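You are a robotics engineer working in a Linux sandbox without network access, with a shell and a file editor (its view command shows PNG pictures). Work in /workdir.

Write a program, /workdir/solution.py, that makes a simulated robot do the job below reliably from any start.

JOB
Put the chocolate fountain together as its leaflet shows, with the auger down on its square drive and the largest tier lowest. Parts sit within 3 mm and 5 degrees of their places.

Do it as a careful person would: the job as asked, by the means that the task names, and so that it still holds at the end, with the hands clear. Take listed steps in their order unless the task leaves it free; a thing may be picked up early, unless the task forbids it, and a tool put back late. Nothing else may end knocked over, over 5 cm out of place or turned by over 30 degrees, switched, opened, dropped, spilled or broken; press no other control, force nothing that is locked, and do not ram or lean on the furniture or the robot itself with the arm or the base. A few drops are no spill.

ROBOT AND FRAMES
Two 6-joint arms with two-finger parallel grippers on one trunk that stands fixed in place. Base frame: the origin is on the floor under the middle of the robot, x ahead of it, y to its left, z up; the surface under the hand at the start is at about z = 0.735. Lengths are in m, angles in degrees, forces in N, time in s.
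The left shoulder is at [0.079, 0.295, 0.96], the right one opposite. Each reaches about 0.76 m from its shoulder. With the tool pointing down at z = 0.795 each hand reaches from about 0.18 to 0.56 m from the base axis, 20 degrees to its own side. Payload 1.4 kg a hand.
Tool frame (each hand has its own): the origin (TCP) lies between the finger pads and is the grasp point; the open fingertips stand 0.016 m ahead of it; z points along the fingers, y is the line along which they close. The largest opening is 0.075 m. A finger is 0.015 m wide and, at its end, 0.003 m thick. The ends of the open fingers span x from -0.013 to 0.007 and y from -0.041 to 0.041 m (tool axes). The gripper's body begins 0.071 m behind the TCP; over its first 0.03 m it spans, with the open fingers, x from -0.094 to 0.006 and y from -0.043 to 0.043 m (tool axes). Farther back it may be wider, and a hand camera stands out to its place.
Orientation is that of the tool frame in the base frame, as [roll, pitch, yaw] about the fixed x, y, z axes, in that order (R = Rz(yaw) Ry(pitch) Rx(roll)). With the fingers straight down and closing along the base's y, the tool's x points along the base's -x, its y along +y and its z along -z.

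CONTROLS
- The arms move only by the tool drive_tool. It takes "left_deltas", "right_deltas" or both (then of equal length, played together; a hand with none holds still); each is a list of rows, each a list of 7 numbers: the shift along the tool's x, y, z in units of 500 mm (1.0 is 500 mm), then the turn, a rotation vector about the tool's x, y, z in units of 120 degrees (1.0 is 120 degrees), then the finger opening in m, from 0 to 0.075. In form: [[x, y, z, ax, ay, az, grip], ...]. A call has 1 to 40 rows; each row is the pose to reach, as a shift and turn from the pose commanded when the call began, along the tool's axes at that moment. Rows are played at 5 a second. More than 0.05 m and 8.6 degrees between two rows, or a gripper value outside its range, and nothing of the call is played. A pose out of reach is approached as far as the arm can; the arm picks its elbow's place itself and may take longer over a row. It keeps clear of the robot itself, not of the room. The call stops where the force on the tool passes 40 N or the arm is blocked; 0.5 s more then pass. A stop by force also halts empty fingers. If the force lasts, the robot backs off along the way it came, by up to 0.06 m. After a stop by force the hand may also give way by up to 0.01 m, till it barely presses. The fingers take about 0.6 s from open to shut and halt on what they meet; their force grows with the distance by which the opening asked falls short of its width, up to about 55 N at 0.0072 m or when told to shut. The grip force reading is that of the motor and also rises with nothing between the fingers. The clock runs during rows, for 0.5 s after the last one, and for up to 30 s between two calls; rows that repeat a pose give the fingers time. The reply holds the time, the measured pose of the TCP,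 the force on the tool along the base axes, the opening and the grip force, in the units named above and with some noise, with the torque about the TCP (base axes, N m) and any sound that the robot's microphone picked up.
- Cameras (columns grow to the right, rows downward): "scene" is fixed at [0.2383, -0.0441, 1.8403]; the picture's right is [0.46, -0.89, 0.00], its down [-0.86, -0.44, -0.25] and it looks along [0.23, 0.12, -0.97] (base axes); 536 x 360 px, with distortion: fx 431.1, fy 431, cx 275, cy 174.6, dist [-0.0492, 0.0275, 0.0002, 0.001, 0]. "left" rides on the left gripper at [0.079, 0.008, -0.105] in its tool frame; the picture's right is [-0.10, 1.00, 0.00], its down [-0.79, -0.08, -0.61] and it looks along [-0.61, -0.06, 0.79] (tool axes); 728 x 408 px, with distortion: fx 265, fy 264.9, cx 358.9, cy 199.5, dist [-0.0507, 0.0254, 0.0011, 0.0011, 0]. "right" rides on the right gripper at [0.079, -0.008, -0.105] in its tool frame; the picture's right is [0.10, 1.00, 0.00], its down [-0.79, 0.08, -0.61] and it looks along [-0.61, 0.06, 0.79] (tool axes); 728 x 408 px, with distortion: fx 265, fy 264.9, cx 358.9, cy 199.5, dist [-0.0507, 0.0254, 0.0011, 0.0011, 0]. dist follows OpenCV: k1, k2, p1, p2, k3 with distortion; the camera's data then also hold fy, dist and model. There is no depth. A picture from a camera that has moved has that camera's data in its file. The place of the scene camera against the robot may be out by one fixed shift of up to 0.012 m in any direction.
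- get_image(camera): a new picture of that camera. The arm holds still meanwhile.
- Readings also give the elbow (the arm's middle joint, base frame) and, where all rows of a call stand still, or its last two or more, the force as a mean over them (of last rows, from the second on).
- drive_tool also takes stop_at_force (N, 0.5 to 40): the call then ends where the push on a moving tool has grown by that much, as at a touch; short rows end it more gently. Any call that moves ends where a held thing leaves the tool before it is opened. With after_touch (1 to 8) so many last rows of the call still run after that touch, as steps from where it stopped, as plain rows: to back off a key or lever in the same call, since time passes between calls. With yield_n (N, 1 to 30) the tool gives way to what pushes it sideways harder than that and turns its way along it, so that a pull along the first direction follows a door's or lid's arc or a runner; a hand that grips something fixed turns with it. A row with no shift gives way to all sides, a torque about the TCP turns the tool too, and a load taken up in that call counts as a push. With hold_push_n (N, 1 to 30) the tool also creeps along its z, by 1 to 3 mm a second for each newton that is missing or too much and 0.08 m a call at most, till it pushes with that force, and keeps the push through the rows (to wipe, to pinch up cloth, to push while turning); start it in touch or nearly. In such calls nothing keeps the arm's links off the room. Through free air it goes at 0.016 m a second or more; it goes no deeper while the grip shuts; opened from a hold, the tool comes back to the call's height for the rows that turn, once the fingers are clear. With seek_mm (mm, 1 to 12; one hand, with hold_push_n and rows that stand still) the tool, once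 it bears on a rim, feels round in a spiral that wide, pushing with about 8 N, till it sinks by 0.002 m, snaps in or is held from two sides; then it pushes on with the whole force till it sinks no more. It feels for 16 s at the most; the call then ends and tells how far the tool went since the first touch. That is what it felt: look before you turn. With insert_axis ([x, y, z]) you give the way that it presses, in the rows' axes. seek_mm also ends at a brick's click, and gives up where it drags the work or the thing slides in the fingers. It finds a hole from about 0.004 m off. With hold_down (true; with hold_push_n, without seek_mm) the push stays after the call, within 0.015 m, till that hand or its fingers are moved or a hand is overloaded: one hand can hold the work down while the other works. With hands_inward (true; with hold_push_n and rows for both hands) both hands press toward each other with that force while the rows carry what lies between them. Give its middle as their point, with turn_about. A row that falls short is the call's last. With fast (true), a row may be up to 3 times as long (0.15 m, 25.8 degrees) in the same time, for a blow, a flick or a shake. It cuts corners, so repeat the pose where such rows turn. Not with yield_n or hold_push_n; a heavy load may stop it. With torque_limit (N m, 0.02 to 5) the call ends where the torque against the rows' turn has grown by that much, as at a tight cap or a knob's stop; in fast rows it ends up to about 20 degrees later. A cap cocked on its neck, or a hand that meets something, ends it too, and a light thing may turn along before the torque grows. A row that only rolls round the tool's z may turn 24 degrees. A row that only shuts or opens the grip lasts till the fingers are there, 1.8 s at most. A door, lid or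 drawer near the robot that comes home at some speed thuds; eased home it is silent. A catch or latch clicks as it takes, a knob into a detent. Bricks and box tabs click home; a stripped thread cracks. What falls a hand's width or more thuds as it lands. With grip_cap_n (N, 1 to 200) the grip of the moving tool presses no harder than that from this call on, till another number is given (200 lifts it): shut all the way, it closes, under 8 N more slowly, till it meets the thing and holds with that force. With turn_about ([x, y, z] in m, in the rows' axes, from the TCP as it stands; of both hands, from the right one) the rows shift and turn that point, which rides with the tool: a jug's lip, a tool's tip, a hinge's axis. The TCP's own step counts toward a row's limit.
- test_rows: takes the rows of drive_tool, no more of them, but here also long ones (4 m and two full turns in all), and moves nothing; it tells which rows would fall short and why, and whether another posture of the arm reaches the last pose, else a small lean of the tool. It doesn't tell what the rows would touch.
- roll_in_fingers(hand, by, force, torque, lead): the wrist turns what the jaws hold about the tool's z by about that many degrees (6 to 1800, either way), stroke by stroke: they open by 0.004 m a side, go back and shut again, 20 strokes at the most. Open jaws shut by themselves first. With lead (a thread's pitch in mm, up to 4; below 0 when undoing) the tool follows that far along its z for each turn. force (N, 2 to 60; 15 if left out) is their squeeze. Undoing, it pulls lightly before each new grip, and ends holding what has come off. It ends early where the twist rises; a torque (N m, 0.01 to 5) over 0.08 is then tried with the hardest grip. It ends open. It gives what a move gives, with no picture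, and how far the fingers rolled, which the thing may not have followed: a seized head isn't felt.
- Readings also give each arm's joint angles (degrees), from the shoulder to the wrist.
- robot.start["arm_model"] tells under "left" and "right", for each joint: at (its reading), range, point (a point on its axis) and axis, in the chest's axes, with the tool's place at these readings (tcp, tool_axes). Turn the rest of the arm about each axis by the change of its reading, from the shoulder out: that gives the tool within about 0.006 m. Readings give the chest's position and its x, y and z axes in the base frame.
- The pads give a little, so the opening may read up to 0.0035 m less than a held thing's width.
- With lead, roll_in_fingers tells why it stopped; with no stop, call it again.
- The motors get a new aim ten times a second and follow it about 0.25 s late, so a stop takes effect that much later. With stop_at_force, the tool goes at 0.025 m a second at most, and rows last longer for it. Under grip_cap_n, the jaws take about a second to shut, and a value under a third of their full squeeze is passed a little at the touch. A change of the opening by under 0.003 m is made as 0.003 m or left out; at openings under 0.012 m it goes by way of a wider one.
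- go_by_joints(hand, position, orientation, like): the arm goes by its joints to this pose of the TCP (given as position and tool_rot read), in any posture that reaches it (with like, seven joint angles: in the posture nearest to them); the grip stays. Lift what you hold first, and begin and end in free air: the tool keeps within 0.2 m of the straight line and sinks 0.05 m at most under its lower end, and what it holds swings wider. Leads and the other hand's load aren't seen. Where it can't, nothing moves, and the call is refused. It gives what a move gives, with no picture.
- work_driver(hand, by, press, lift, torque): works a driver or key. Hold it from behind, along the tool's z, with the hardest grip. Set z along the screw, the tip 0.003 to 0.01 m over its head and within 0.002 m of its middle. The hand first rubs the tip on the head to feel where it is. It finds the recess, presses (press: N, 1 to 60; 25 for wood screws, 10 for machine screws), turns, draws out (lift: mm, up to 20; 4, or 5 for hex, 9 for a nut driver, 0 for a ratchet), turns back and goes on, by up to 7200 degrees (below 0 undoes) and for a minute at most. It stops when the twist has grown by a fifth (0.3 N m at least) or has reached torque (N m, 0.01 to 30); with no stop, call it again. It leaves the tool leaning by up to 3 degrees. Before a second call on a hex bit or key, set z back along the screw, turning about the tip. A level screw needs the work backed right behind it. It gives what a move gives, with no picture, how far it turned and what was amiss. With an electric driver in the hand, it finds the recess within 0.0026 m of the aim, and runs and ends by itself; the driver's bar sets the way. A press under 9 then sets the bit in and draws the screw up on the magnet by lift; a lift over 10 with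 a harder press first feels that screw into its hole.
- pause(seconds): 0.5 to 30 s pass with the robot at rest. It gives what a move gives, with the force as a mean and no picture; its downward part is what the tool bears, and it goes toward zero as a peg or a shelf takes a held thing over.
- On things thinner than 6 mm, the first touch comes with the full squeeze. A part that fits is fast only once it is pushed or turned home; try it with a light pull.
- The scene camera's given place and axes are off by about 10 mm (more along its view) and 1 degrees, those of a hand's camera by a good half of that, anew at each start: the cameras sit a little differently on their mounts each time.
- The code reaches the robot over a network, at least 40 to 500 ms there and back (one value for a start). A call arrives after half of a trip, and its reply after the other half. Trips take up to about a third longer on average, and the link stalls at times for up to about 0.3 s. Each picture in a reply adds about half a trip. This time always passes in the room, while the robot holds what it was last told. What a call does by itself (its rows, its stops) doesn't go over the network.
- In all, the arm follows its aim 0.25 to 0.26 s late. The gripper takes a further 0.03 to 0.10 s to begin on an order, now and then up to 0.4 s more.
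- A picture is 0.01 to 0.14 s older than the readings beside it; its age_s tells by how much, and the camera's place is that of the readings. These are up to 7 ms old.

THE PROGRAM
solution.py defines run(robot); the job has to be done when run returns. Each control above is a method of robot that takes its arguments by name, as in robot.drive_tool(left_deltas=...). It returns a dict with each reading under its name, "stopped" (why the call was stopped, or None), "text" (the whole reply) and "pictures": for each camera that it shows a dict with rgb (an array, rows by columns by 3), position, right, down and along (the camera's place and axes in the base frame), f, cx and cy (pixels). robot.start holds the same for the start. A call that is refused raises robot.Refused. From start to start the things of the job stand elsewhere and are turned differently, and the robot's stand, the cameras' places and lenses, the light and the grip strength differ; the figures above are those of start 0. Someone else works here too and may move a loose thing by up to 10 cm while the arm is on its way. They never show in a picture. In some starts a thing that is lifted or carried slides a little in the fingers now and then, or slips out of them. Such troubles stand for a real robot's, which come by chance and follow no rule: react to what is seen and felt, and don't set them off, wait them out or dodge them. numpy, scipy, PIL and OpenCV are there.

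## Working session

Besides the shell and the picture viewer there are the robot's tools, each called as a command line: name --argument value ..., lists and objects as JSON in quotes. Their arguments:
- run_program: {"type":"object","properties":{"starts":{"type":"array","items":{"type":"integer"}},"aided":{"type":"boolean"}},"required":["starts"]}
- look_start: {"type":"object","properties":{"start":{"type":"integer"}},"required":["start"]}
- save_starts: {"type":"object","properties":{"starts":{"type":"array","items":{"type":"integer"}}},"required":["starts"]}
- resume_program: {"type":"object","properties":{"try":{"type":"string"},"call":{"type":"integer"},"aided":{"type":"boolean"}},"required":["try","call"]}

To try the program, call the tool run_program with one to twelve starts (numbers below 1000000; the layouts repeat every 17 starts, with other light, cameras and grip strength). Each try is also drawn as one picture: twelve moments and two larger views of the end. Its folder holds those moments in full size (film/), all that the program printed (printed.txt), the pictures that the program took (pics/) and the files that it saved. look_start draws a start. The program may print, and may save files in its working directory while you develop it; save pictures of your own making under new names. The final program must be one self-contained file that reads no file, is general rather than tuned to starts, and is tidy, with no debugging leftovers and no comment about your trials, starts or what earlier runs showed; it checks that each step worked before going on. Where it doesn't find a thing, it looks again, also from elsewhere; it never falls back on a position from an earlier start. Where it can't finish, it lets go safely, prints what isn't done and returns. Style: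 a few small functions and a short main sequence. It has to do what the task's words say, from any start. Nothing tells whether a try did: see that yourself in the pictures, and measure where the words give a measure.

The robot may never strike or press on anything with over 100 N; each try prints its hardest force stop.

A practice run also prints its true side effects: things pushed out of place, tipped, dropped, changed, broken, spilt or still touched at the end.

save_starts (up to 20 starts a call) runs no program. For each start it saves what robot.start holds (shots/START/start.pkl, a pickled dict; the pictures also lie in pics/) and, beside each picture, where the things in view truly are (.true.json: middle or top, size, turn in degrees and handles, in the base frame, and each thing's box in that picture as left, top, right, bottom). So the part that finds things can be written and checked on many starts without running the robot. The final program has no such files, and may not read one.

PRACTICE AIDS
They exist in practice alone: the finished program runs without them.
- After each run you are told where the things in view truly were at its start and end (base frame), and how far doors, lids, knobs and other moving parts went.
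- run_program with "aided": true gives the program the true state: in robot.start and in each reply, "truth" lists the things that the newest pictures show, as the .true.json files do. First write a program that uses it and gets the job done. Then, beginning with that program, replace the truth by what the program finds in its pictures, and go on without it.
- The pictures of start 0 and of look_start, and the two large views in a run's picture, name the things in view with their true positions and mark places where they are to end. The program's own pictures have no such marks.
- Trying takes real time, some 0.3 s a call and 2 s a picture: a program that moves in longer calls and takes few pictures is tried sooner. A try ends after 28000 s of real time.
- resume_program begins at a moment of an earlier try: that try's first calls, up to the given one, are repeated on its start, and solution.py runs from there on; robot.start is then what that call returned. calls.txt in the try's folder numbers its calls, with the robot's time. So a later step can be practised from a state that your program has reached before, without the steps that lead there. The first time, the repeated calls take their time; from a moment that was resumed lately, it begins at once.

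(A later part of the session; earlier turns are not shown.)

View /workdir/tmp/a.png

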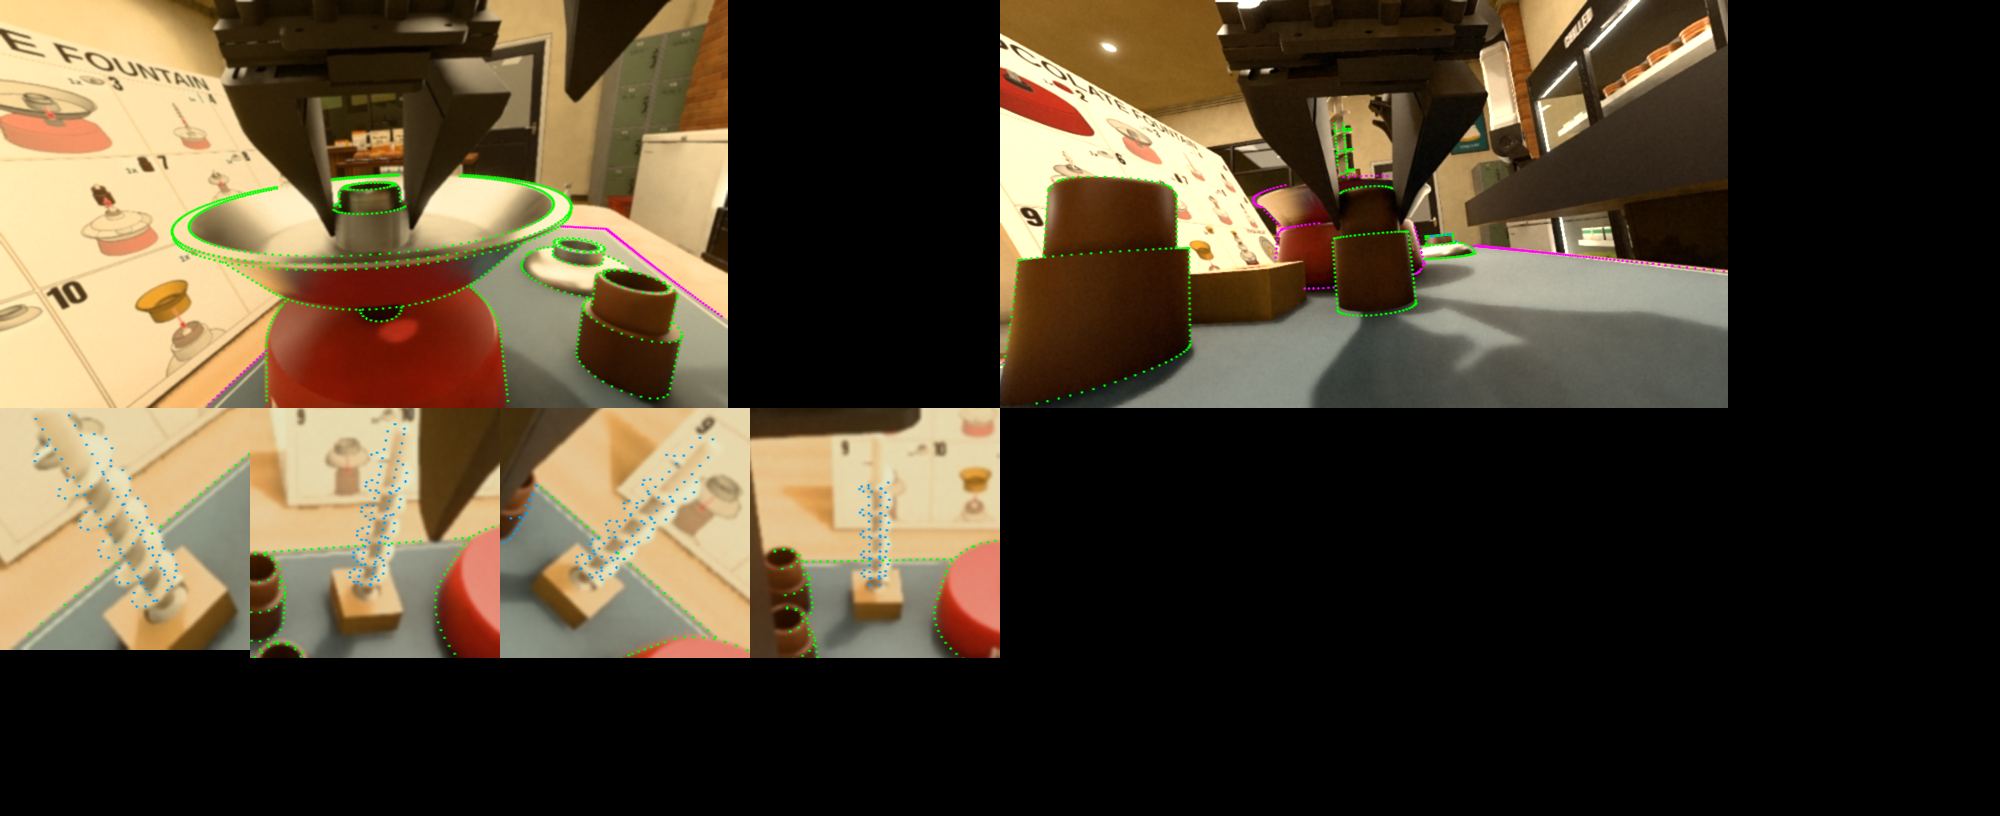

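```bash
cd /workdir && wc -l src/*.py && cat src/6_job.py
```

```text
  181 src/1_geom.py
  213 src/2_belief.py
  224 src/3_vision.py
  237 src/4_world.py
  171 src/5_motion.py
  420 src/6_job.py
 1446 total
# ---------------------------------------------------------------- planning grips

# Where a part can be pinched: height on its axis and width there. The first place serves for mounting it.
GRIPS = {BASIN: [(0.013, 0.040)], AUGER: [(0.161, 0.0094), (0.011, 0.018)], TUBE: [(0.046, 0.0324)],
         CROWN: [(0.017, 0.0558)], LARGE: [(0.0275, 0.042)], MEDIUM: [(0.0275, 0.042)], SMALL: [(0.0275, 0.042)]}
# How far above its seat a part meets the boss, drive or spigot that centres it.
GATES = {BASIN: 0.012, AUGER: 0.018, TUBE: 0.01, CROWN: 0.01, LARGE: 0.024, MEDIUM: 0.024, SMALL: 0.024}
# The height of a tube's foot in the fountain at which its bore meets the auger's flight.
FLIGHT_GATE = 0.202
PINCH = 0.011
HOVER = 0.06
TILTS = np.r_[-90:45:5, 45:65:2.5, 65:105:5]


def opening(shape):
    return min(OPEN, GRIPS[shape][0][1] + 0.023)


def pinches(world, shape):
    """The tool's poses in a part's frame that pinch it, by arm, and by place and tilt against the part's axis."""
    grips = {}
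    for (height, width), tilt in product(GRIPS[shape], TILTS):
        grip = hand_pose(UP * height, 0, tilt * DEG) @ pose(-UP * PINCH)
        if all(finger.distance(inv(grip @ pose((0, side * (width / 2 + MM), 0))), shape.cloud) > 0
               for side, finger in FINGERS):
            grips.update({(arm, (height, tilt)): grip for arm in world.arms})
    return grips


def over(tool, distance):
    """A tool pose raised as steeply as the plane between the fingers allows."""
    return pose(distance * unit(UP - tool[2, 1] * tool[:3, 1])) @ tool


def stances(world, part, T, grips, ahead=False, lift=HOVER):
    """For each grip, the cost and tool pose of the best way to have a part at pose T and straight above it."""
    obstacles, best = {arm: Obstacles(world, arm, world.things(part, ahead), []) for arm in world.arms}, {}
    for ((arm, tilt), grip), heading in product(grips.items(), range(0, 360, 10 if T[2, 2] > 0.9 else 5)):
        tool = T @ pose(turn=UP * heading * DEG) @ grip
        if tool[2, 2] > -0.3 or arm.solve(tool) is None:
            continue
        qs = [arm.solve(over(tool, height)) for height in (0, 0.04, lift + 5 * MM)]
        if any(q is None for q in qs):
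            continue
        key = arm, tilt, heading % 90 * (part.shape is AUGER)
        poor_view = 4 * (tool[2, 0] + 0.4) ** 2 if part.shape is AUGER else (tool[2, 0] + 0.65) ** 2
        cost = 8 * DEG / min(map(arm.room, qs)) + poor_view + 0.4 * (qs[0][0] ** 4 + (qs[0][4] - np.pi / 2) ** 2)
        if cost + 0.32 < best.get(key, [np.inf])[0]:
            room = min(obstacles[arm].clearance(q, opening(part.shape)) for q in qs[:2])
            cost += 0.008 / np.clip(room, MM, 0.025) + max(1 - room / MM, 0)
            if room > -2 * MM and cost < best.get(key, [np.inf])[0]:
                best[key] = cost, tool
    return best


def effort(world, part, ahead=False):
    """The cost of the easiest way to pick a part up."""
    picks = stances(world, part, part.at(), pinches(world, part.shape), ahead)
    return min((cost for cost, _ in picks.values()), default=np.inf)


def cheapest(picks, puts):
    """Cost, arm and both tool poses of the best grip that serves for picking up and for putting down."""
    moves = [(picks[key][0] + puts[key][0], key[0], picks[key][1], puts[key][1]) for key in picks if key in puts]
    return min(moves, key=lambda move: move[0], default=(np.inf,))


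def support(world, part):
    """The part of the fountain whose boss, drive or spigot centres a part."""
    below = [p for p in world.parts if p.placed and p.shape in (BASE, BASIN, TUBE) and p.level < part.level]
    return world.base if part is world.auger else below[-1]


def seat(world, part):
    below = support(world, part)
    return below.at() @ pose(UP * (part.level - below.level), UP * (world.drive_turn or 0))


def on_axis(world, T, within):
    return norm((T - world.base.at())[:2, 3]) < within


def headroom(world, T):
    """How far a part has to rise from pose T to be clear of the things there."""
    if not on_axis(world, T, 0.03):
        return np.clip(BOARD + 0.14 - T[2, 3], 0, HOVER)
    top = max(0.08, *(p.level + p.shape.height for p in world.parts if p.placed))
    return max(world.base.at()[2, 3] + top + 0.014 - T[2, 3], 0)


def free_spots(world, part):
    """Poses on the board in which a part can be left, the handiest first."""
    shape, options = part.shape, []
    others = KDTree(np.vstack([apply(T, thing.cloud)[:, :2] for T, thing in world.things(part)]))
    for spot in apply(world.mat.at(), RANDOM.uniform(-1, 1, (int(8000 * shape.radius) + 50, 3)) * np.r_[MAT - 0.6 * shape.radius - 0.01, 0]):
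        lies = RANDOM.uniform() < {AUGER: 1, TUBE: 0.5, CROWN: 0.3}.get(shape, 0)
        T = lying(shape, spot, RANDOM.uniform(0, 7)) @ pose(turn=UP * RANDOM.uniform(0, 7)) if lies else pose(spot)
        room = others.query(apply(T, shape.cloud)[:, :2])[0].min()
        if room > 0.02 and world.on_board(apply(T, np.outer([0, shape.height], UP)), 0.02).all():
            options.append((0.5 * abs(spot[0] - 0.42) - min(room, 0.07) + RANDOM.uniform(0, 0.04), T))
    holder = [world.mat.at() @ HOLDER[0] @ pose(turn=UP * turn * DEG) for turn in (0, 30, 60) if shape is AUGER]
    return holder + [T for _, T in sorted(options, key=lambda option: option[0])[:24]]


def plan(world, part, picks, mounts):
    """The arm, its poses for picking and putting, and a spot to regrip at, or None if the seat is the better goal."""
    best = (*cheapest(picks, mounts if part is world.due else {}), None)
    if best[0] > 6:
        regrips = pinches(world, part.shape)
        mounts = mountings(world, part, regrips)
        regrips = {key[:2]: regrips[key[:2]] for key in mounts}
        grips = {key[:2]: inv(part.at() @ pose(turn=UP * key[2] * DEG)) @ tool for key, (_, tool) in picks.items()}
        for count, spot in enumerate(free_spots(world, part)):
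            move = cheapest(picks, stances(world, part, spot, grips))
            if move[0] < best[0]:
                onward = cheapest(stances(world, part, spot, regrips, True), mounts)
                best = min(best, (2 + max(move[0], min(onward[0], 30)), *move[1:], spot), key=lambda m: m[0])
            if best[0] < 5 + count / 2:
                break
    if best[0] == np.inf:
        part.known = bool(part.parent)
        raise Trouble("no grip was found")
    return best[1:]


def mountings(world, part, grips):
    """The stances for putting a part on its seat."""
    T, lowest = seat(world, part), GRIPS[part.shape][0][0] - 0.05
    grips = {key: grip for key, grip in grips.items() if grip[2, 0] < -0.15 and grip[2, 3] > lowest}
    return stances(world, part, T, grips, True, headroom(world, T))


# ---------------------------------------------------------------- the job

SURVEY = [(0.34, 0.39, 1.0, -55, -2), (0.38, 0.12, 1.0, -40, 10), (0.43, 0.27, 1.0, 25, 10),
          (0.34, 0.28, 1.01, 82, -10), (0.225, 0.22, 1.01, 5, 3)]


def tour(world, arm, stray):
    """Pictures from over an arm's half of the table; the places stray at random by the given measure."""
    park(world, world.other(arm))
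    arm.grip = OPEN
    for x, y, z, heading, tilt in SURVEY:
        for scale in np.linspace(stray, 2, 30):
            T = nudged(hand_pose((x, y * arm.sign, z), heading * arm.sign * DEG, tilt * DEG),
                       scale * RANDOM.normal(size=6) * spread(40, 25, 8, 15))
            q = arm.solve(T)
            if q is not None and T[2, 3] > 0.97 and (not world.mat.known or Obstacles(world, arm).clearance(q, OPEN) > 0.035):
                travel(world, arm, T)
                yield world.snap(arm)
                break


def survey(world):
    """Looks over the table with the free hands, and finds the parts that aren't where they were thought to be."""
    views = [view for arm in world.arms if not arm.held for view in tour(world, arm, float(world.mat.known))]
    if not world.mat.known:
        world.calibrate(views)
    for attempt in range(3):
        world.review(views)
        if world.known() == world.parts:
            break
        world.find(views)
        if attempt == 1 and world.due and world.base.known and not world.due.known:
            world.recover(views, world.due)
    world.review(views, 1.0)
    world.stale = False


def measure_drive(world):
    """Finds how the square drive is turned from the edges of its top, at which a free hand looks from above."""
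    x, y = np.mgrid[-10:10.1:0.25, -10:10.1:0.25] * MM
    top = np.dstack([x, y, np.full_like(x, 0.08)])
    points = apply(world.base.at(), top[40, 24:57])
    options = [(*viewpoint(world, arm, points, other_at=[], steep=1), arm) for arm in world.arms if not arm.held]
    _, T, arm = best_of(options)
    if T is None:
        raise Trouble("the drive can't be looked at")
    park(world, world.other(arm))
    arm.grip = OPEN
    travel(world, arm, T)
    view = world.look(arm)
    patch = sample(view.rgb, view.project(apply(inv(view.T) @ world.base.at(), top))).mean(2)
    slopes = (np.dstack(np.gradient(patch)) @ (1, 1j))[np.hypot(x, y) < 9 * MM]
    squareness = np.average(np.exp(4j * np.angle(slopes)), weights=abs(slopes) ** 2 + 1e-9)
    if abs(squareness) < 0.25 or not view.match[world.basin] > 0.4:
        world.stale = True
        raise Trouble("the drive's square isn't to be seen")
    world.drive_turn = np.angle(squareness) / 4


def pick(world, part):
    """Grips a part so that it can go on to its seat, or else to a spot for regripping."""
    grips = pinches(world, part.shape)
    arm, tool, _, _ = plan(world, part, stances(world, part, part.at(), grips), mountings(world, part, grips))
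    grip = inv(part.at()) @ tool
    height, width = min(GRIPS[part.shape], key=lambda place: abs(place[0] - grip[2, 3]))
    park(world, world.other(arm))
    arm.grip = opening(part.shape)
    travel(world, arm, over(tool, HOVER))
    world.rest(part, part.at())
    for above, within in ((0.012, (2.5, 2.5, 3.5)), (0, (1.5, 1.5, 2))):
        if world.look(arm).match[part] < 0.35:
            part.known = False
            raise Trouble("it is no longer where it was")
        if seated(world, part):
            return
        settle(world, arm, over(part.at() @ grip, above), within)
    set_grip(world, arm, 0.0)
    if abs(arm.gap - width) > 4 * MM:
        part.known = False
        set_grip(world, arm, opening(part.shape))
        raise Trouble("the fingers missed it")
    part.take(arm, height)
    world.look(arm)
    if on_axis(world, part.at(), 0.008) and part.at()[2, 2] > np.cos(15 * DEG):
        set_down(world, arm, holding(arm, arm.at(), seat(world, part)))


def holding(arm, tool, T):
    """The pose, near that of tool, at which the held part has the foot and the axis of T."""
    grip = inv(arm.at()) @ arm.held.at()
    there = tool @ grip
    there = pose(turn=np.cross(there[:3, 2], T[:3, 2])) @ there
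    there[:3, 3] = T[:3, 3]
    if arm.held.shape is AUGER:
        there = there @ pose(turn=UP * ((offset(there, T)[5] + np.pi / 4) % (np.pi / 2) - np.pi / 4))
    return there @ inv(grip)


def watchers(world, arm, tool):
    """Brings the free hand to where its camera sees the goal from another side. Gives the arms that see it."""
    other, goal = world.other(arm), world.goal.at()
    sweep = [reach(arm, pose(UP * height) @ tool) for height in np.linspace(0, headroom(world, goal), 3)]
    merit, T = viewpoint(world, other, apply(goal, arm.held.shape.cloud), [tool[:3, 2]], sweep, 0.45, arm.held)
    if merit < -2:
        return [arm]
    other.grip = OPEN
    travel(world, other, T)
    return [arm, other]


def watch(world, part, eyes):
    """Looks at a held part and what it is to go on. Gives its height over the goal."""
    fountain = [p for p in world.parts if p.placed]
    for p in fountain[1:]:
        p.loosen(0.15, 0.05, 0.2)
    views = [world.look(eye) for eye in eyes]
    shares = [view.match[p] for view in views for p in fountain if view.match[p] >= 0]
    if world.goal.parent and max(shares, default=1) < 0.4:
        world.stale = True
        raise Trouble("the fountain is no longer where it was")
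    return (part.at() - world.goal.at())[2, 3]


def track(world, part, height):
    """The pose of the held part at a height over the goal.

    A tube swerves round the top end of the auger's flight. At its gate a part keeps a little toward the hand, which
    gives way forward at a touch. Below it, it makes for the base's axis, so that the play of the fits doesn't add up.
    """
    goal, over_gate = world.goal.at(), (height - GATES[part.shape]) / MM
    swerve = np.interp(part.level + height - FLIGHT_GATE, (-0.01, -0.002), (0, 2 * MM)) * (part.shape is TUBE)
    back = np.interp(over_gate, (-10, -5, 8, 14), (0.5, 1.8, 1.8, 0)) * MM * (part.shape is not AUGER)
    inward = np.interp(over_gate, (-8, -4), (1, 0)) * (world.goal.parent is not None)
    shift = swerve * world.auger.at()[:2, 1] - back * part.parent.at()[:2, 2] + inward * (world.base.at() - goal)[:2, 3]
    return pose((*shift, height)) @ goal


def descend(world, arm, tool, start, floor, misses):
    """Lowers the held part in steps from one height over the goal to another, or till it catches.

    The more often it has caught, the more it is turned and shifted in search of the fit, and the harder it is pressed.
    """
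    part, level, lead, search = arm.held, start, np.zeros(3), np.clip(0.25 * (misses - 1), 0, 1)
    twist = (-1) ** misses * misses * (6 if part.shape is AUGER else 1) * DEG
    foot, stray = (inv(arm.at()) @ part.at())[:3, 3], np.r_[search * RANDOM.normal(size=2) * MM, 0, 0, 0, twist]
    settle(world, arm, holding(arm, tool, nudged(track(world, part, level), stray)), (1.2, 1.2, 4), foot)
    while True:
        miss = (part.at() - nudged(track(world, part, level), stray))[:3, 3]
        if level + miss[2] < floor + 1.2 * MM or miss[2] > (10 + 4 * search) * MM:
            return
        lead = np.clip(lead - 0.4 * miss, -4 * MM, 4 * MM) * (1, 1, 0)
        step = np.interp(norm(miss[:2]) / MM, (1, 2), (5, 2)) * MM + np.clip(start - level - 0.01, 0, 0.013)
        step = min(step, max(level - floor, 3 * MM))
        level, depth = level - step, 0.8 * max(miss[2] - 3 * MM, 0)
        T = pose(lead) @ holding(arm, tool, nudged(track(world, part, level + depth), stray))
        slide(world, arm, arm.pressing(reach(arm, T), depth), shake=0.8)


def lower(world, arm, tool, eyes):
    """Lowers the held part onto the goal, halting for a look above each narrow place.

    Where it catches, it is lifted a little and aimed anew. Once it is well on what centres it, it may sink by itself.
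    """
    part, gate = arm.held, GATES[arm.held.shape]
    halts = [gate + 8 * MM] + [FLIGHT_GATE - part.level + 6 * MM] * (part.shape is TUBE)
    height, caught, misses = watch(world, part, eyes), False, 0
    while misses < 8:
        floor = max((halt for halt in halts if halt < height - 0.01), default=0)
        descend(world, arm, tool, height + 5 * MM * caught, floor, misses)
        height = watch(world, part, eyes)
        if height < gate + (3 if misses > 3 and part is not world.auger else -5) * MM:
            return
        caught = height > floor + 4 * MM
        misses += caught
    raise Trouble("it doesn't go down")


def set_down(world, arm, tool, spot=None):
    """Lowers the held part onto its seat, or onto a spot on the board, and lets go of it."""
    part = arm.held
    world.goal.put(*((support(world, part), seat(world, part)) if spot is None else (None, spot)), np.zeros(6))
    eyes = watchers(world, arm, tool) if spot is None else [arm]
    lower(world, arm, tool, eyes)
    part.leave(holding(arm, tool, world.goal.at()) @ inv(arm.at()) @ part.at())
    set_grip(world, arm, opening(part.shape))
    world.look(arm)
    back_off(world, arm)
    part.known = any([world.look(eye).match[part] > 0.4 for eye in eyes])


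def carry(world, arm):
    """Puts the held part on its seat; or on the board, if its turn hasn't come or the grip doesn't serve."""
    part, grip = arm.held, inv(arm.held.at()) @ arm.at()
    _, _, tool, spot = plan(world, part, {(arm, 0, 0): (0, arm.at())}, mountings(world, part, {(arm, 0): grip}))
    park(world, world.other(arm))
    travel(world, arm, pose(UP * headroom(world, tool @ inv(grip))) @ tool)
    set_down(world, arm, tool, spot)


def retreat(world, arm):
    """Takes a hand, with what it holds, into free air."""
    if not arm.held:
        return back_off(world, arm)
    for rise in np.linspace(headroom(world, arm.held.at()), 0, 8):
        if arm.solve(pose(UP * rise + arm.lead) @ arm.at()) is not None:
            slide(world, arm, pose(UP * rise) @ arm.at(), shake=0.8)
            break
    world.look(arm)


def seated(world, part):
    """Whether a part is seen on its seat; if so, it counts as a piece of the fountain from now on.

    The auger either stands on top of the drive or is down on it: a small rise is a misjudged turn of its flight.
    """
    T, is_auger = inv(seat(world, part)) @ part.at(), part is world.auger
    near = norm(T[:3, 3] / (6, 6, 7 if is_auger else 2.3)) < MM and T[2, 2] > np.cos(3.5 * DEG)
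    if near and part.known and not part.parent:
        turn = np.arctan2(T[1, 0], T[0, 0]) - 2 * np.pi * T[2, 3] / (PITCH * MM)
        part.put(world.base, seat(world, part) @ pose(turn=UP * turn), spread(0.5, 0.3, 0.3, 6 * is_auger))
        part.placed = True
    return part.placed


def has_room(world, part):
    """Whether a part stands where the growing fountain leaves room to grip it."""
    if not (part.known and world.base.known) or part.parent:
        return False
    return not on_axis(world, part.at(), 0.2) or effort(world, part, True) <= max(1.8, effort(world, part) + 0.8)


def advance(world, part):
    """Does the next thing that a part needs."""
    holder = next((arm for arm in world.arms if arm.held), None)
    for arm in world.arms:
        retreat(world, arm)
    if world.stale or not (part.known and world.base.known):
        survey(world)
        if not (part.known and world.base.known):
            raise Trouble("it or the base isn't to be seen")
    elif holder:
        carry(world, holder)
    elif part is world.auger and world.drive_turn is None:
        measure_drive(world)
    else:
        pick(world, part)


def withdraw(world):
    """Stands a part that is still held on the board, and takes both hands clear."""
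    world.due = None
    for arm in world.arms:
        retreat(world, arm)
        if arm.held:
            carry(world, arm)
    for arm in world.arms:
        park(world, arm)


def succeeds(step, world, *parts):
    try:
        step(world, *parts)
    except (Trouble, world.robot.Refused) as trouble:
        print(*(part.name + ":" for part in parts), trouble)
        return False
    return True


def persist(world, part, done, patience):
    """Works on a part till done says so or the patience is spent. Gives whether it came about."""
    while not done(world, part):
        if patience <= 0:
            return False
        patience -= 1 if succeeds(advance, world, part) else 3
    return True


def run(robot):
    world = World(robot)
    for part in world.parts[3:]:
        persist(world, part, has_room, 5)
    for world.due in world.parts[1:]:
        if not persist(world, world.due, seated, 30):
            break
    if not any(succeeds(withdraw, world) for _ in range(3)):
        print("Not done: taking the hands clear")
    missing = [part.name for part in world.parts if not part.placed]
    print("Not done: " + ", ".join(missing) if missing else "The fountain is complete.")
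```

```bash
cd /workdir && cat src/4_world.py src/5_motion.py
```

```text
# ---------------------------------------------------------------- the robot and its table

# The parts in the leaflet's order, each with the height of its foot in the fountain (mm) and its weight.
STACK = [("base", BASE, "red", 0, 0), ("basin", BASIN, "steel", 50, 1.6), ("auger", AUGER, "steel", 62, 0.3),
         ("lower tube", TUBE, "brown", 72, 0.3), ("large tier", LARGE, "steel", 90, 0.7),
         ("middle tube", TUBE, "brown", 122, 0.3), ("medium tier", MEDIUM, "steel", 140, 0.5),
         ("upper tube", TUBE, "brown", 172, 0.3), ("small tier", SMALL, "steel", 190, 0.4),
         ("crown", CROWN, "gold", 222, 0.3)]
SURROUND = np.array([0.03, 0.17])
LETTERING = np.array([(-0.16, 0.185), (-0.127, 0.375)])
HOLDER = pose((0.09, 0.125, 0)), box((-21, 21), (-21, 21), (0, 24))


class World:
    """The robot, what is believed about it and the parts, and the looks that correct this."""

    def __init__(self, robot):
        self.robot, self.belief = robot, Belief()
        self.arms = [Arm(self.belief, side) for side in ("left", "right")]
        self.mat = Part(self.belief, "mat", MAT_EDGE, "blue", 0, 0)
        self.parts = [Part(self.belief, *row) for row in STACK]
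        self.base, self.basin, self.auger = self.parts[:3]
        self.mat.put(None, pose(UP * BOARD + (0.3, 0, 0)), np.zeros(6))
        self.goal, self.trunk = Frame(self.belief, None, pose(), np.zeros(6)), pose()
        self.base.placed, self.drive_turn, self.due, self.stale = True, None, None, True
        self.read(robot.start)

    def read(self, reply):
        self.reply = reply
        for arm in self.arms:
            arm.read(reply)

    def other(self, arm):
        return self.arms[arm is self.arms[0]]

    def known(self):
        return [part for part in self.parts if part.known]

    def hands(self, view):
        """The robot's bodies that may stand in a picture."""
        return [(self.trunk, SHELF)] + [body for arm in self.arms for body in arm.bodies(arm.joints(), arm.gap)
                                        if arm is not view.arm or body[1] is not CAMERA]

    def things(self, but=None, ahead=False):
        """(pose, shape) of all things but one part: as they stand, or ahead, as they will when its turn has come."""
        built = self.parts[:self.parts.index(but)] if ahead else []
        return [(self.mat.at() @ HOLDER[0], HOLDER[1])] + [
            (self.base.at() @ pose(UP * p.level) if p in built else p.at(), p.shape) for p in self.known() if p is not but]

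    def snap(self, arm):
        view = View(arm, self.robot.get_image(camera=arm.side)["pictures"][arm.side], self.reply)
        view.hands = self.hands(view)
        view.free = unhidden(view.T[:3, 3], apply(view.T, 0.4 * view.rays()), view.hands).astype("f").reshape(len(view.rgb[::4]), -1)
        return view

    def measure(self, view, frame, shape, need=0.4, jumps=()):
        """Fits a shape in a picture and learns from it if enough of its outline matches. Gives that share."""
        camera = view.arm.camera
        expected, H = self.belief.between(camera, frame)
        blockers, doubts = [] if shape is OPEN_FINGERS else view.hands + self.things(frame), self.belief.P
        share, result = fit(view, shape, expected, H @ doubts @ H.T, blockers)
        for jump in jumps:
            if share < 0.5:
                other = fit(view, shape, expected, H @ (doubts + jump) @ H.T, blockers, 60)
                if other[0] > max(share + 0.2, 0.52):
                    (share, result), self.belief.P = other, doubts + jump
        if share > need:
            self.belief.learn(camera, frame, *result)
            view.T, view.hands = camera.at(), self.hands(view)
        return share

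    def study(self, view):
        """Learns from all that a picture shows, and notes for each part how well it matched (nan if unseen)."""
        self.read(view.reply)
        view.T, view.hands = view.arm.camera.at(), self.hands(view)
        view.match = dict.fromkeys(self.parts, np.nan)
        view.match[self.mat] = self.measure(view, self.mat, MAT_EDGE, 0.35)
        for part in self.known():
            if norm(part.at()[:3, 3] - view.T[:3, 3]) < 0.55:
                view.match[part] = self.measure(view, part, part.shape, jumps=part.jumps(view.arm))
        return view

    def look(self, arm):
        """Takes and studies a picture. A loose part that two pictures in a row don't bear out has been moved."""
        view = self.study(self.snap(arm))
        for part in self.known():
            if view.match[part] >= 0 and not (part.parent or part is self.base and self.basin.placed):
                part.misses = (part.misses + 1) * (view.match[part] < 0.25)
                part.known = part.misses < 2
                self.stale |= not part.known
        return view

    def mount(self, arm, views):
        """Finds how a camera sits on its hand from where its pictures show the open fingers."""
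        outline, found = OPEN_FINGERS.outline(None, 3 * MM), []
        for depth in np.arange(-20, 21, 4) * MM:
            T = pose(UP * depth) @ inv(arm.camera.local)
            nudge, score = search([(view, T, outline) for view in views], np.diag(spread(4.5, 4.5, 0, 0) ** 2))
            found.append((score, nudged(T, nudge)))
        arm.camera.put(arm, arm.at() @ inv(best_of(found)[1]), spread(2.5, 2.5, 0.45, 0.45))
        for view in views:
            view.T = view.T @ inv(MOUNTS[arm.side]) @ arm.camera.local

    def calibrate(self, views):
        """Finds the mat, the errors of the arms and cameras from its outline, and the shelf of the robot's trunk."""
        for arm in self.arms:
            self.mount(arm, [view for view in views if view.arm is arm])
        size = tuple(int(2 * half / CELL) for half in MAT[::-1])
        blue = cv2.blur(plan_view(views, [v.coloured("blue") for v in views], BOARD), size, borderType=cv2.BORDER_CONSTANT)
        middle = GRID.reshape(-1, 2)[blurred(blue, 6).argmax()]
        self.mat.put(None, pose((*middle, BOARD)), spread(30, 0, 0, 2))
        self.mat.known = True
        for _ in range(3):
            self.review(views, 0.8)
        sights = [(view, inv(view.T), seen_outline(view, SHELF_EDGES, inv(view.T), view.hands[1:], 2)) for view in views]
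        nudge, _ = search([sight for sight in sights if len(sight[2])], np.diag(spread(10, 1, 0, 1) ** 2))
        self.trunk = nudged(pose(), nudge)

    def review(self, views, trust=0.0):
        """Studies the pictures of a survey, and forgets the parts that they don't bear out.

        As they are studied more than once, they lessen the doubts only by a share, the trust.
        """
        doubts = self.belief.P.copy()
        for view in views:
            self.measure(view, view.arm, OPEN_FINGERS, 0.6)
            self.study(view)
        for part in self.known():
            shares = [view.match[part] for view in views if view.match[part] >= 0]
            part.known = bool(part.parent) or part is self.base and self.basin.placed or max(shares, default=1) > 0.45
        self.belief.P = doubts + trust * (self.belief.P - doubts)

    def on_board(self, points, margin=0.0):
        return (abs(apply(inv(self.mat.at()), points))[..., :2] < MAT + 0.008 - margin).all(-1)

    def guesses(self, views, part, table):
        """Poses in which a part may stand or lie, judged by colour alone, each with its doubt."""
        if part.shape is AUGER:
            yield self.mat.at() @ HOLDER[0], spread(2, 0.5, 0.7, 0)
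            return
        for x, y in spots(views, part, table):
            spot = np.array([x, y, BOARD if self.on_board(np.array([x, y, BOARD])) else TABLE])
            flat = self.on_board(spot, 0.02 + part.shape.radius / 3)
            yield pose(spot), spread(10, 1, 1, 0) if flat else spread(8, 6, 7, 0)
            for heading in range(0, 360 * (part.shape is TUBE), 30):
                yield lying(TUBE, spot, heading * DEG), spread(8, 6, 7, 0)

    def judge(self, views, part, guess, doubt):
        """How well the pictures' edges and colours agree with the best pose near a guess, and that pose."""
        sights = []
        for view in sorted(views, key=lambda view: norm(view.T[:3, 3] - guess[:3, 3])):
            T = inv(view.T) @ guess
            if len(sights) < 4 and view.shows(middle(T, part.shape)[None]):
                line = seen_outline(view, part.shape, T, view.hands + self.things(), 4)
                sights += [(view, T, line[::1 + len(line) // 70])] * (len(line) > 25)
        if not sights:
            return 0, guess
        nudge, score = search(sights, np.diag(doubt ** 2))
        colour = np.mean([contrast(view, part, nudged(T, nudge)) for view, T, _ in sights])
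        return score * (1.5 if part.shape is AUGER else np.sqrt(max(colour, 0))), nudged(guess, nudge)

    def mark(self, views):
        """Marks the parts' colours in the pictures. Gives a plan of where the table top was seen."""
        for view in views:
            T = inv(self.mat.at()) @ view.T
            rays = cv2.resize((view.rays() @ T[:3, :3].T).reshape(*view.free.shape, 3), view.rgb.shape[1::-1])
            on_mat = T[:2, 3] + rays[..., :2] * T[2, 3] / np.maximum(-rays[..., 2:], 1e-3)
            view.near_mat = (abs(on_mat) < MAT + SURROUND).all(2)
            view.lettered = cv2.inRange(on_mat, *LETTERING) > 0
            view.bare = view.coloured("blue") + view.coloured("wood") * (abs(on_mat) > MAT - 0.004).any(2)
            view.marks = {colour: view.coloured(colour) * (1 - view.bare) for colour in COLOURS}
        table = blurred(plan_view(views, [view.bare for view in views], TABLE), 4)
        return np.minimum(2 * cv2.morphologyEx(table, cv2.MORPH_CLOSE, np.ones((51, 51))), 1) ** 2

    def find(self, views):
        """Looks for the parts that aren't known in the given pictures."""
        table, missing = self.mark(views), {part.shape: part for part in self.parts if not part.known}
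        found = [(*self.judge(views, part, *guess), shape)
                 for shape, part in missing.items() for guess in self.guesses(views, part, table)]
        for score, T, shape in sorted(found, key=lambda f: -f[0]):
            part = next((p for p in self.parts if p.shape is shape and not p.known), None)
            taken = any(norm(middle(T, shape) - middle(p.at(), p.shape)) < max(shape.radius, p.shape.radius, 0.03)
                        for p in self.known())
            if part and score > 0.19 and not taken:
                self.rest(part, T)

    def recover(self, views, part):
        """Looks for a part that has fallen: onto the fountain, or anywhere else and in any attitude."""
        alike = [(p.at(), p.shape) for p in self.known() if p.colour == part.colour]
        images = [evidence(view, part.colour, alike) for view in views]
        seen = np.dstack([plan_view(views, images, TABLE + level * CELL, 3) for level in range(60)])
        seen *= self.on_board(np.pad(GRID, [(0, 0), (0, 0), (0, 1)]), -SURROUND)[..., None]
        guesses = [self.base.at() @ pose(UP * (part.level + above)) for above in (0, 0.015)]
        guesses += tumbled(seen, part.shape, self.things())
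        if part.shape is AUGER:
            score, T = self.judge_auger(views, guesses)
        else:
            found = [self.judge(views, part, T, spread(6, 6, 10, 0)) for T in guesses]
            _, T = best_of((score - 0.001 * rank, T) for rank, (score, T) in enumerate(found))
            score, T = best_of(self.judge(views, part, T, spread(6, 6, 10, 0)) for _ in range(24))
        if score > 0.25:
            self.rest(part, T)

    def judge_auger(self, views, guesses):
        """As judge, for the best of some guesses, or for the auger leaning in its holder."""
        guesses += [self.mat.at() @ HOLDER[0] @ pose(UP * 0.018, lean) for lean in ring(20 * DEG, np.arange(16) * np.pi / 8, 0)]
        found = [self.judge(views, self.auger, T, spread(4, 8, 3, 0)) for T in guesses if T[2, 2] > -0.7]
        found = [self.judge(views, self.auger, T @ pose(turn=UP * turn * DEG), spread(3, 4, 2, 0))
                 for _, T in sorted(found, key=lambda f: -f[0])[:6] for turn in range(0, 360, 60)]
        return self.unscrew(views, best_of(found)[1])

    def unscrew(self, views, T):
        """The flight looks alike all along a screw motion: finds the auger's place on that from its ends."""
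        return best_of(self.judge(views, self.auger, T @ pose(UP * turns * PITCH * MM, UP * turns * 2 * np.pi), spread(1, 0.5, 0.5, 0))
                       for turns in np.linspace(-1.5, 1.5, 37))

    def rest(self, part, T):
        """Notes that a part rests near a pose: flat on the board, or else leaning or lying."""
        part.known, part.misses = True, 0
        yaw = 15 if part.shape is AUGER and norm((T - self.mat.at() @ HOLDER[0])[:3, 3]) > 0.01 else 1
        upright = T[2, 2] > np.cos(8 * DEG) and T[2, 3] < BOARD + 0.01
        if upright and self.on_board(T[:3, 3], 0.01 + part.shape.radius / 3):
            part.put(None, pose((*T[:2, 3], BOARD), UP * np.arctan2(T[1, 0], T[0, 0])), spread(3, 0.15, 0.05, yaw))
        else:
            part.put(None, T, spread(3, 3, 1.5 if part.shape is AUGER else 4, yaw))


def lying(shape, spot, heading):
    """The pose of a shape that lies on its side at a spot."""
    T = pose(turn=UP * heading) @ pose(turn=(0, (73 if shape is CROWN else 90) * DEG, 0)) @ pose(-UP * shape.height / 2)
    return pose(spot - UP * apply(T, shape.cloud)[:, 2].min()) @ T


def middle(T, shape):
    return apply(T, UP * shape.height / 2)


# ---------------------------------------------------------------- moving

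# What each arm's controller keeps out of, going by its own readings.
KEEP_OUT = box((-200, 165), (-465, 465), (788, 880))
FURNITURE = [box((-900, 900), (-1500, 1500), (-200, -12)), box((-167, 167), (-382, 382), (-200, 0))]
LEAFLET = Convex((x, y, z) for x, z in ((183, -12), (340, 255), (520, 255), (520, -12)) for y in (-320, 320))
SHAKE = np.outer([0.6, -0.6, 0.5, -0.5, 0.4, -0.3, 0.2, 0], [0.4, 0.4, 0.4, 1, 1, 1]) * DEG


class Trouble(Exception):
    """A step didn't work out."""


class Obstacles:
    """What an arm has to keep clear of: the furniture, some things, and the other arm in some postures."""

    def __init__(self, world, arm, things=None, other_at=None):
        mat, other = world.mat.at(), world.other(arm)
        self.arm, self.solids = arm, [(inv(mat), solid) for solid in [LEAFLET, *FURNITURE]]
        self.solids += [(arm.root.local @ inv(arm.root.at()), KEEP_OUT), (inv(world.trunk), SHELF)]
        clouds = [apply(T, shape.cloud) for T, shape in things or world.things(arm.held)]
        if not world.auger.known:
            clouds.append(apply(mat @ HOLDER[0], AUGER.cloud))
        for q in [other.joints()] if other_at is None else other_at:
            clouds += [apply(T, body.cloud) for T, body in other.bodies(q, OPEN)]
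        self.cloud = np.vstack(clouds)

    def clearance(self, q, gap, load=None):
        """The least distance of the arm, and of a load given as (pose in the hand, shape), from all this."""
        bodies = self.arm.bodies(q, gap)
        if load:
            bodies.append((self.arm.tool(q) @ load[0], load[1].hull))
        own = np.vstack([apply(T, body.corners) for T, body in bodies])
        return min([body.distance(inv(T), self.cloud) for T, body in bodies]
                   + [solid.distance(back, own) for back, solid in self.solids])


def in_steps(arm, corners, shift, turn):
    """Joint angles on straight lines between the corners, at most a shift and a turn of the tool apart."""
    path = []
    for a, b in zip(corners, corners[1:]):
        probes = [arm.tool(q) for q in np.linspace(a, b, 7)]
        moves = 6 * np.array([offset(*pair) for pair in zip(probes, probes[1:])])
        count = max(norm(moves[:, :3], axis=1).max() / shift, norm(moves[:, 3:], axis=1).max() / turn)
        path += list(np.linspace(a, b, int(count) + 2)[1:])
    return path


def drive(world, arm, corners, pace=0.035):
    """Leads an arm through true joint angles, and checks that it got through and kept its load."""
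    aims = [q - arm.droop(q) for q in corners] or [arm.aim]
    aims = in_steps(arm, [arm.aim, *aims], pace, min(7.5, 220 * pace) * DEG)
    for first in range(0, len(aims), 40):
        start, *poses = [arm.chain(q, arm.root.local)[6] for q in [arm.aim, *aims[first:first + 40]]]
        rows, gap = [[*offset(start, T) / np.repeat([0.5, 120 * DEG], 3), arm.grip] for T in poses], arm.gap
        world.read(world.robot.drive_tool(**{arm.side + "_deltas": np.array(rows).tolist()}))
        arm.aim = aims[first:first + 40][-1]
        stopped = world.reply["stopped"] or abs(arm.aim - arm.q).max() > 10 * DEG
        if stopped:
            arm.aim, arm.lead = arm.q, np.zeros(3)
        if arm.held and arm.gap < 0.85 * gap:
            lost, arm.held = arm.held, None
            lost.known = False
            set_grip(world, arm, opening(lost.shape))
            raise Trouble("it slipped out of the fingers")
        if stopped:
            raise Trouble("the arm was stopped on its way")
    if arm.held:
        arm.held.loosen(0.1, 0.1, 0.2)


def reach(arm, T):
    q = arm.solve(T)
    if q is None:
        raise Trouble("a pose is out of reach")
    return q


def slide(world, arm, T, shake=0.0):
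    """Moves the tool along a straight line; a fading shake near the end frees the joints from friction."""
    start = arm.tool(arm.aim + arm.droop(arm.aim))
    way = offset(start, pose(arm.lead) @ T)
    shares = np.linspace(0, 1, max(int(norm(way[:3]) / 0.01) + 2, len(SHAKE)))[1:]
    line = np.array([reach(arm, nudged(start, share * way)) for share in [*shares, 1]])
    line[-len(SHAKE):] += shake * SHAKE
    drive(world, arm, line)


def settle(world, arm, T, within, point=np.zeros(3)):
    """Brings a point of the tool within some mm, by axis, of its place at T. Learns how far the command must lead."""
    for _ in range(4):
        near = norm(offset(arm.at(), T)[:3]) < 0.02
        slide(world, arm, T, shake=1.0)
        miss = apply(T, point) - apply(arm.at(), point)
        if norm(miss / within) < MM:
            break
        arm.lead = np.clip(arm.lead + 0.4 * near * miss * min(within) / within, -8 * MM, 8 * MM)


def back_off(world, arm):
    """Draws an empty hand back along the straight line that leaves it most room."""
    start, obstacles, options = arm.at(), Obstacles(world, arm), []
    for rise, far in product((0.1, 0.6, 1.5, 100), (0.04, 0.08)):
        way = unit(rise * UP - unit(start[:3, 2] * (1, 1, 0)))
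        line = [arm.solve(pose(way * d) @ start) for d in np.linspace(0.01, far, 5)]
        if all(q is not None for q in line):
            options.append((sum(1 / max(obstacles.clearance(q, arm.gap), MM) for q in line), tuple(way * far)))
    if options and obstacles.clearance(arm.joints(), arm.gap) < 0.03:
        slide(world, arm, pose(min(options)[1]) @ start)


def travel(world, arm, T):
    """Takes the tool to a pose by a way that is clear of everything."""
    ends, obstacles = [arm.joints(), reach(arm, T)], Obstacles(world, arm)
    load = arm.held and (inv(arm.at()) @ arm.held.at(), arm.held.shape)
    gap = arm.gap if arm.held else max(arm.gap, arm.grip)
    rooms = [obstacles.clearance(q, gap, load) - 2 * MM for q in ends]

    def clear(q):
        need = min(0.03, *(room + 0.03 * norm(q - end) for room, end in zip(rooms, ends)))
        return obstacles.clearance(q, gap, load) > need

    for attempt in range(600):
        scale = min(1, attempt / 60)
        shifts = [scale * (RANDOM.normal(size=3) * 0.07 * scale + UP * RANDOM.uniform(0, 0.3)) for _ in ends]
        turns = RANDOM.normal(size=(2, 3)) * 0.3 * scale ** 2
        vias = [arm.solve(pose(shift) @ arm.tool(q) @ pose(turn=turn)) for shift, turn, q in zip(shifts, turns, ends)]
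        corners = [q for q in vias if q is not None] + ends[1:]
        if all(map(clear, RANDOM.permutation(in_steps(arm, ends[:1] + corners, 0.02, 5 * DEG)))):
            arm.lead = np.zeros(3)
            return drive(world, arm, corners, 0.028 if arm.held else 0.04)
    raise Trouble("no clear way was found")


def set_grip(world, arm, gap):
    arm.grip = gap
    drive(world, arm, [])


def park(world, arm):
    T = hand_pose((0.30, 0.44 * arm.sign, 1.06), 0, 20 * DEG)
    if norm(offset(arm.at(), T)[:3]) > 0.03:
        travel(world, arm, T)


def hand_pose(point, heading, tilt):
    """The tool at a point, its fingers swung from straight down by tilt toward a heading."""
    return pose(point, UP * heading) @ pose(turn=(0, np.pi - tilt, 0))


def viewpoint(world, arm, points, apart=(), other_at=None, steep=0.6, but=None):
    """The best tool pose, and its merit, from which to see some points, unlike the given ways of looking."""
    target, obstacles, other = points.mean(0), Obstacles(world, arm, other_at=other_at), world.other(arm)
    blockers = world.things(but) + [b for q in (other_at or [])[:1] for b in other.bodies(q, 0.04)]
    options = []
    for heading, tilt, far, aside in product(range(-180, 180, 15), range(-15, 61, 15), (0.2, 0.25, 0.31), (-0.5, 0, 0.5)):
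        T = hand_pose(target, heading * DEG, tilt * DEG)
        way = unit(np.array([-0.36, aside, 1]))
        T = T @ pose(-far * way - arm.camera.local[:3, 3])
        way = T[:3, :3] @ way
        merit = (-3 * far - abs(way[2] + steep) - 0.2 * abs(aside)
                 - sum((unit(way[:2]) @ unit(a[:2])) ** 2 for a in apart))
        options.append((merit, T))
    for merit, T in sorted(options, key=lambda option: -option[0]):
        q = arm.solve(T)
        if (q is not None and arm.room(q) > 5 * DEG and obstacles.clearance(q, OPEN) > 0.035
                and unhidden((T @ arm.camera.local)[:3, 3], points, blockers).mean() > 0.6):
            return merit, T
    return -np.inf, None
```

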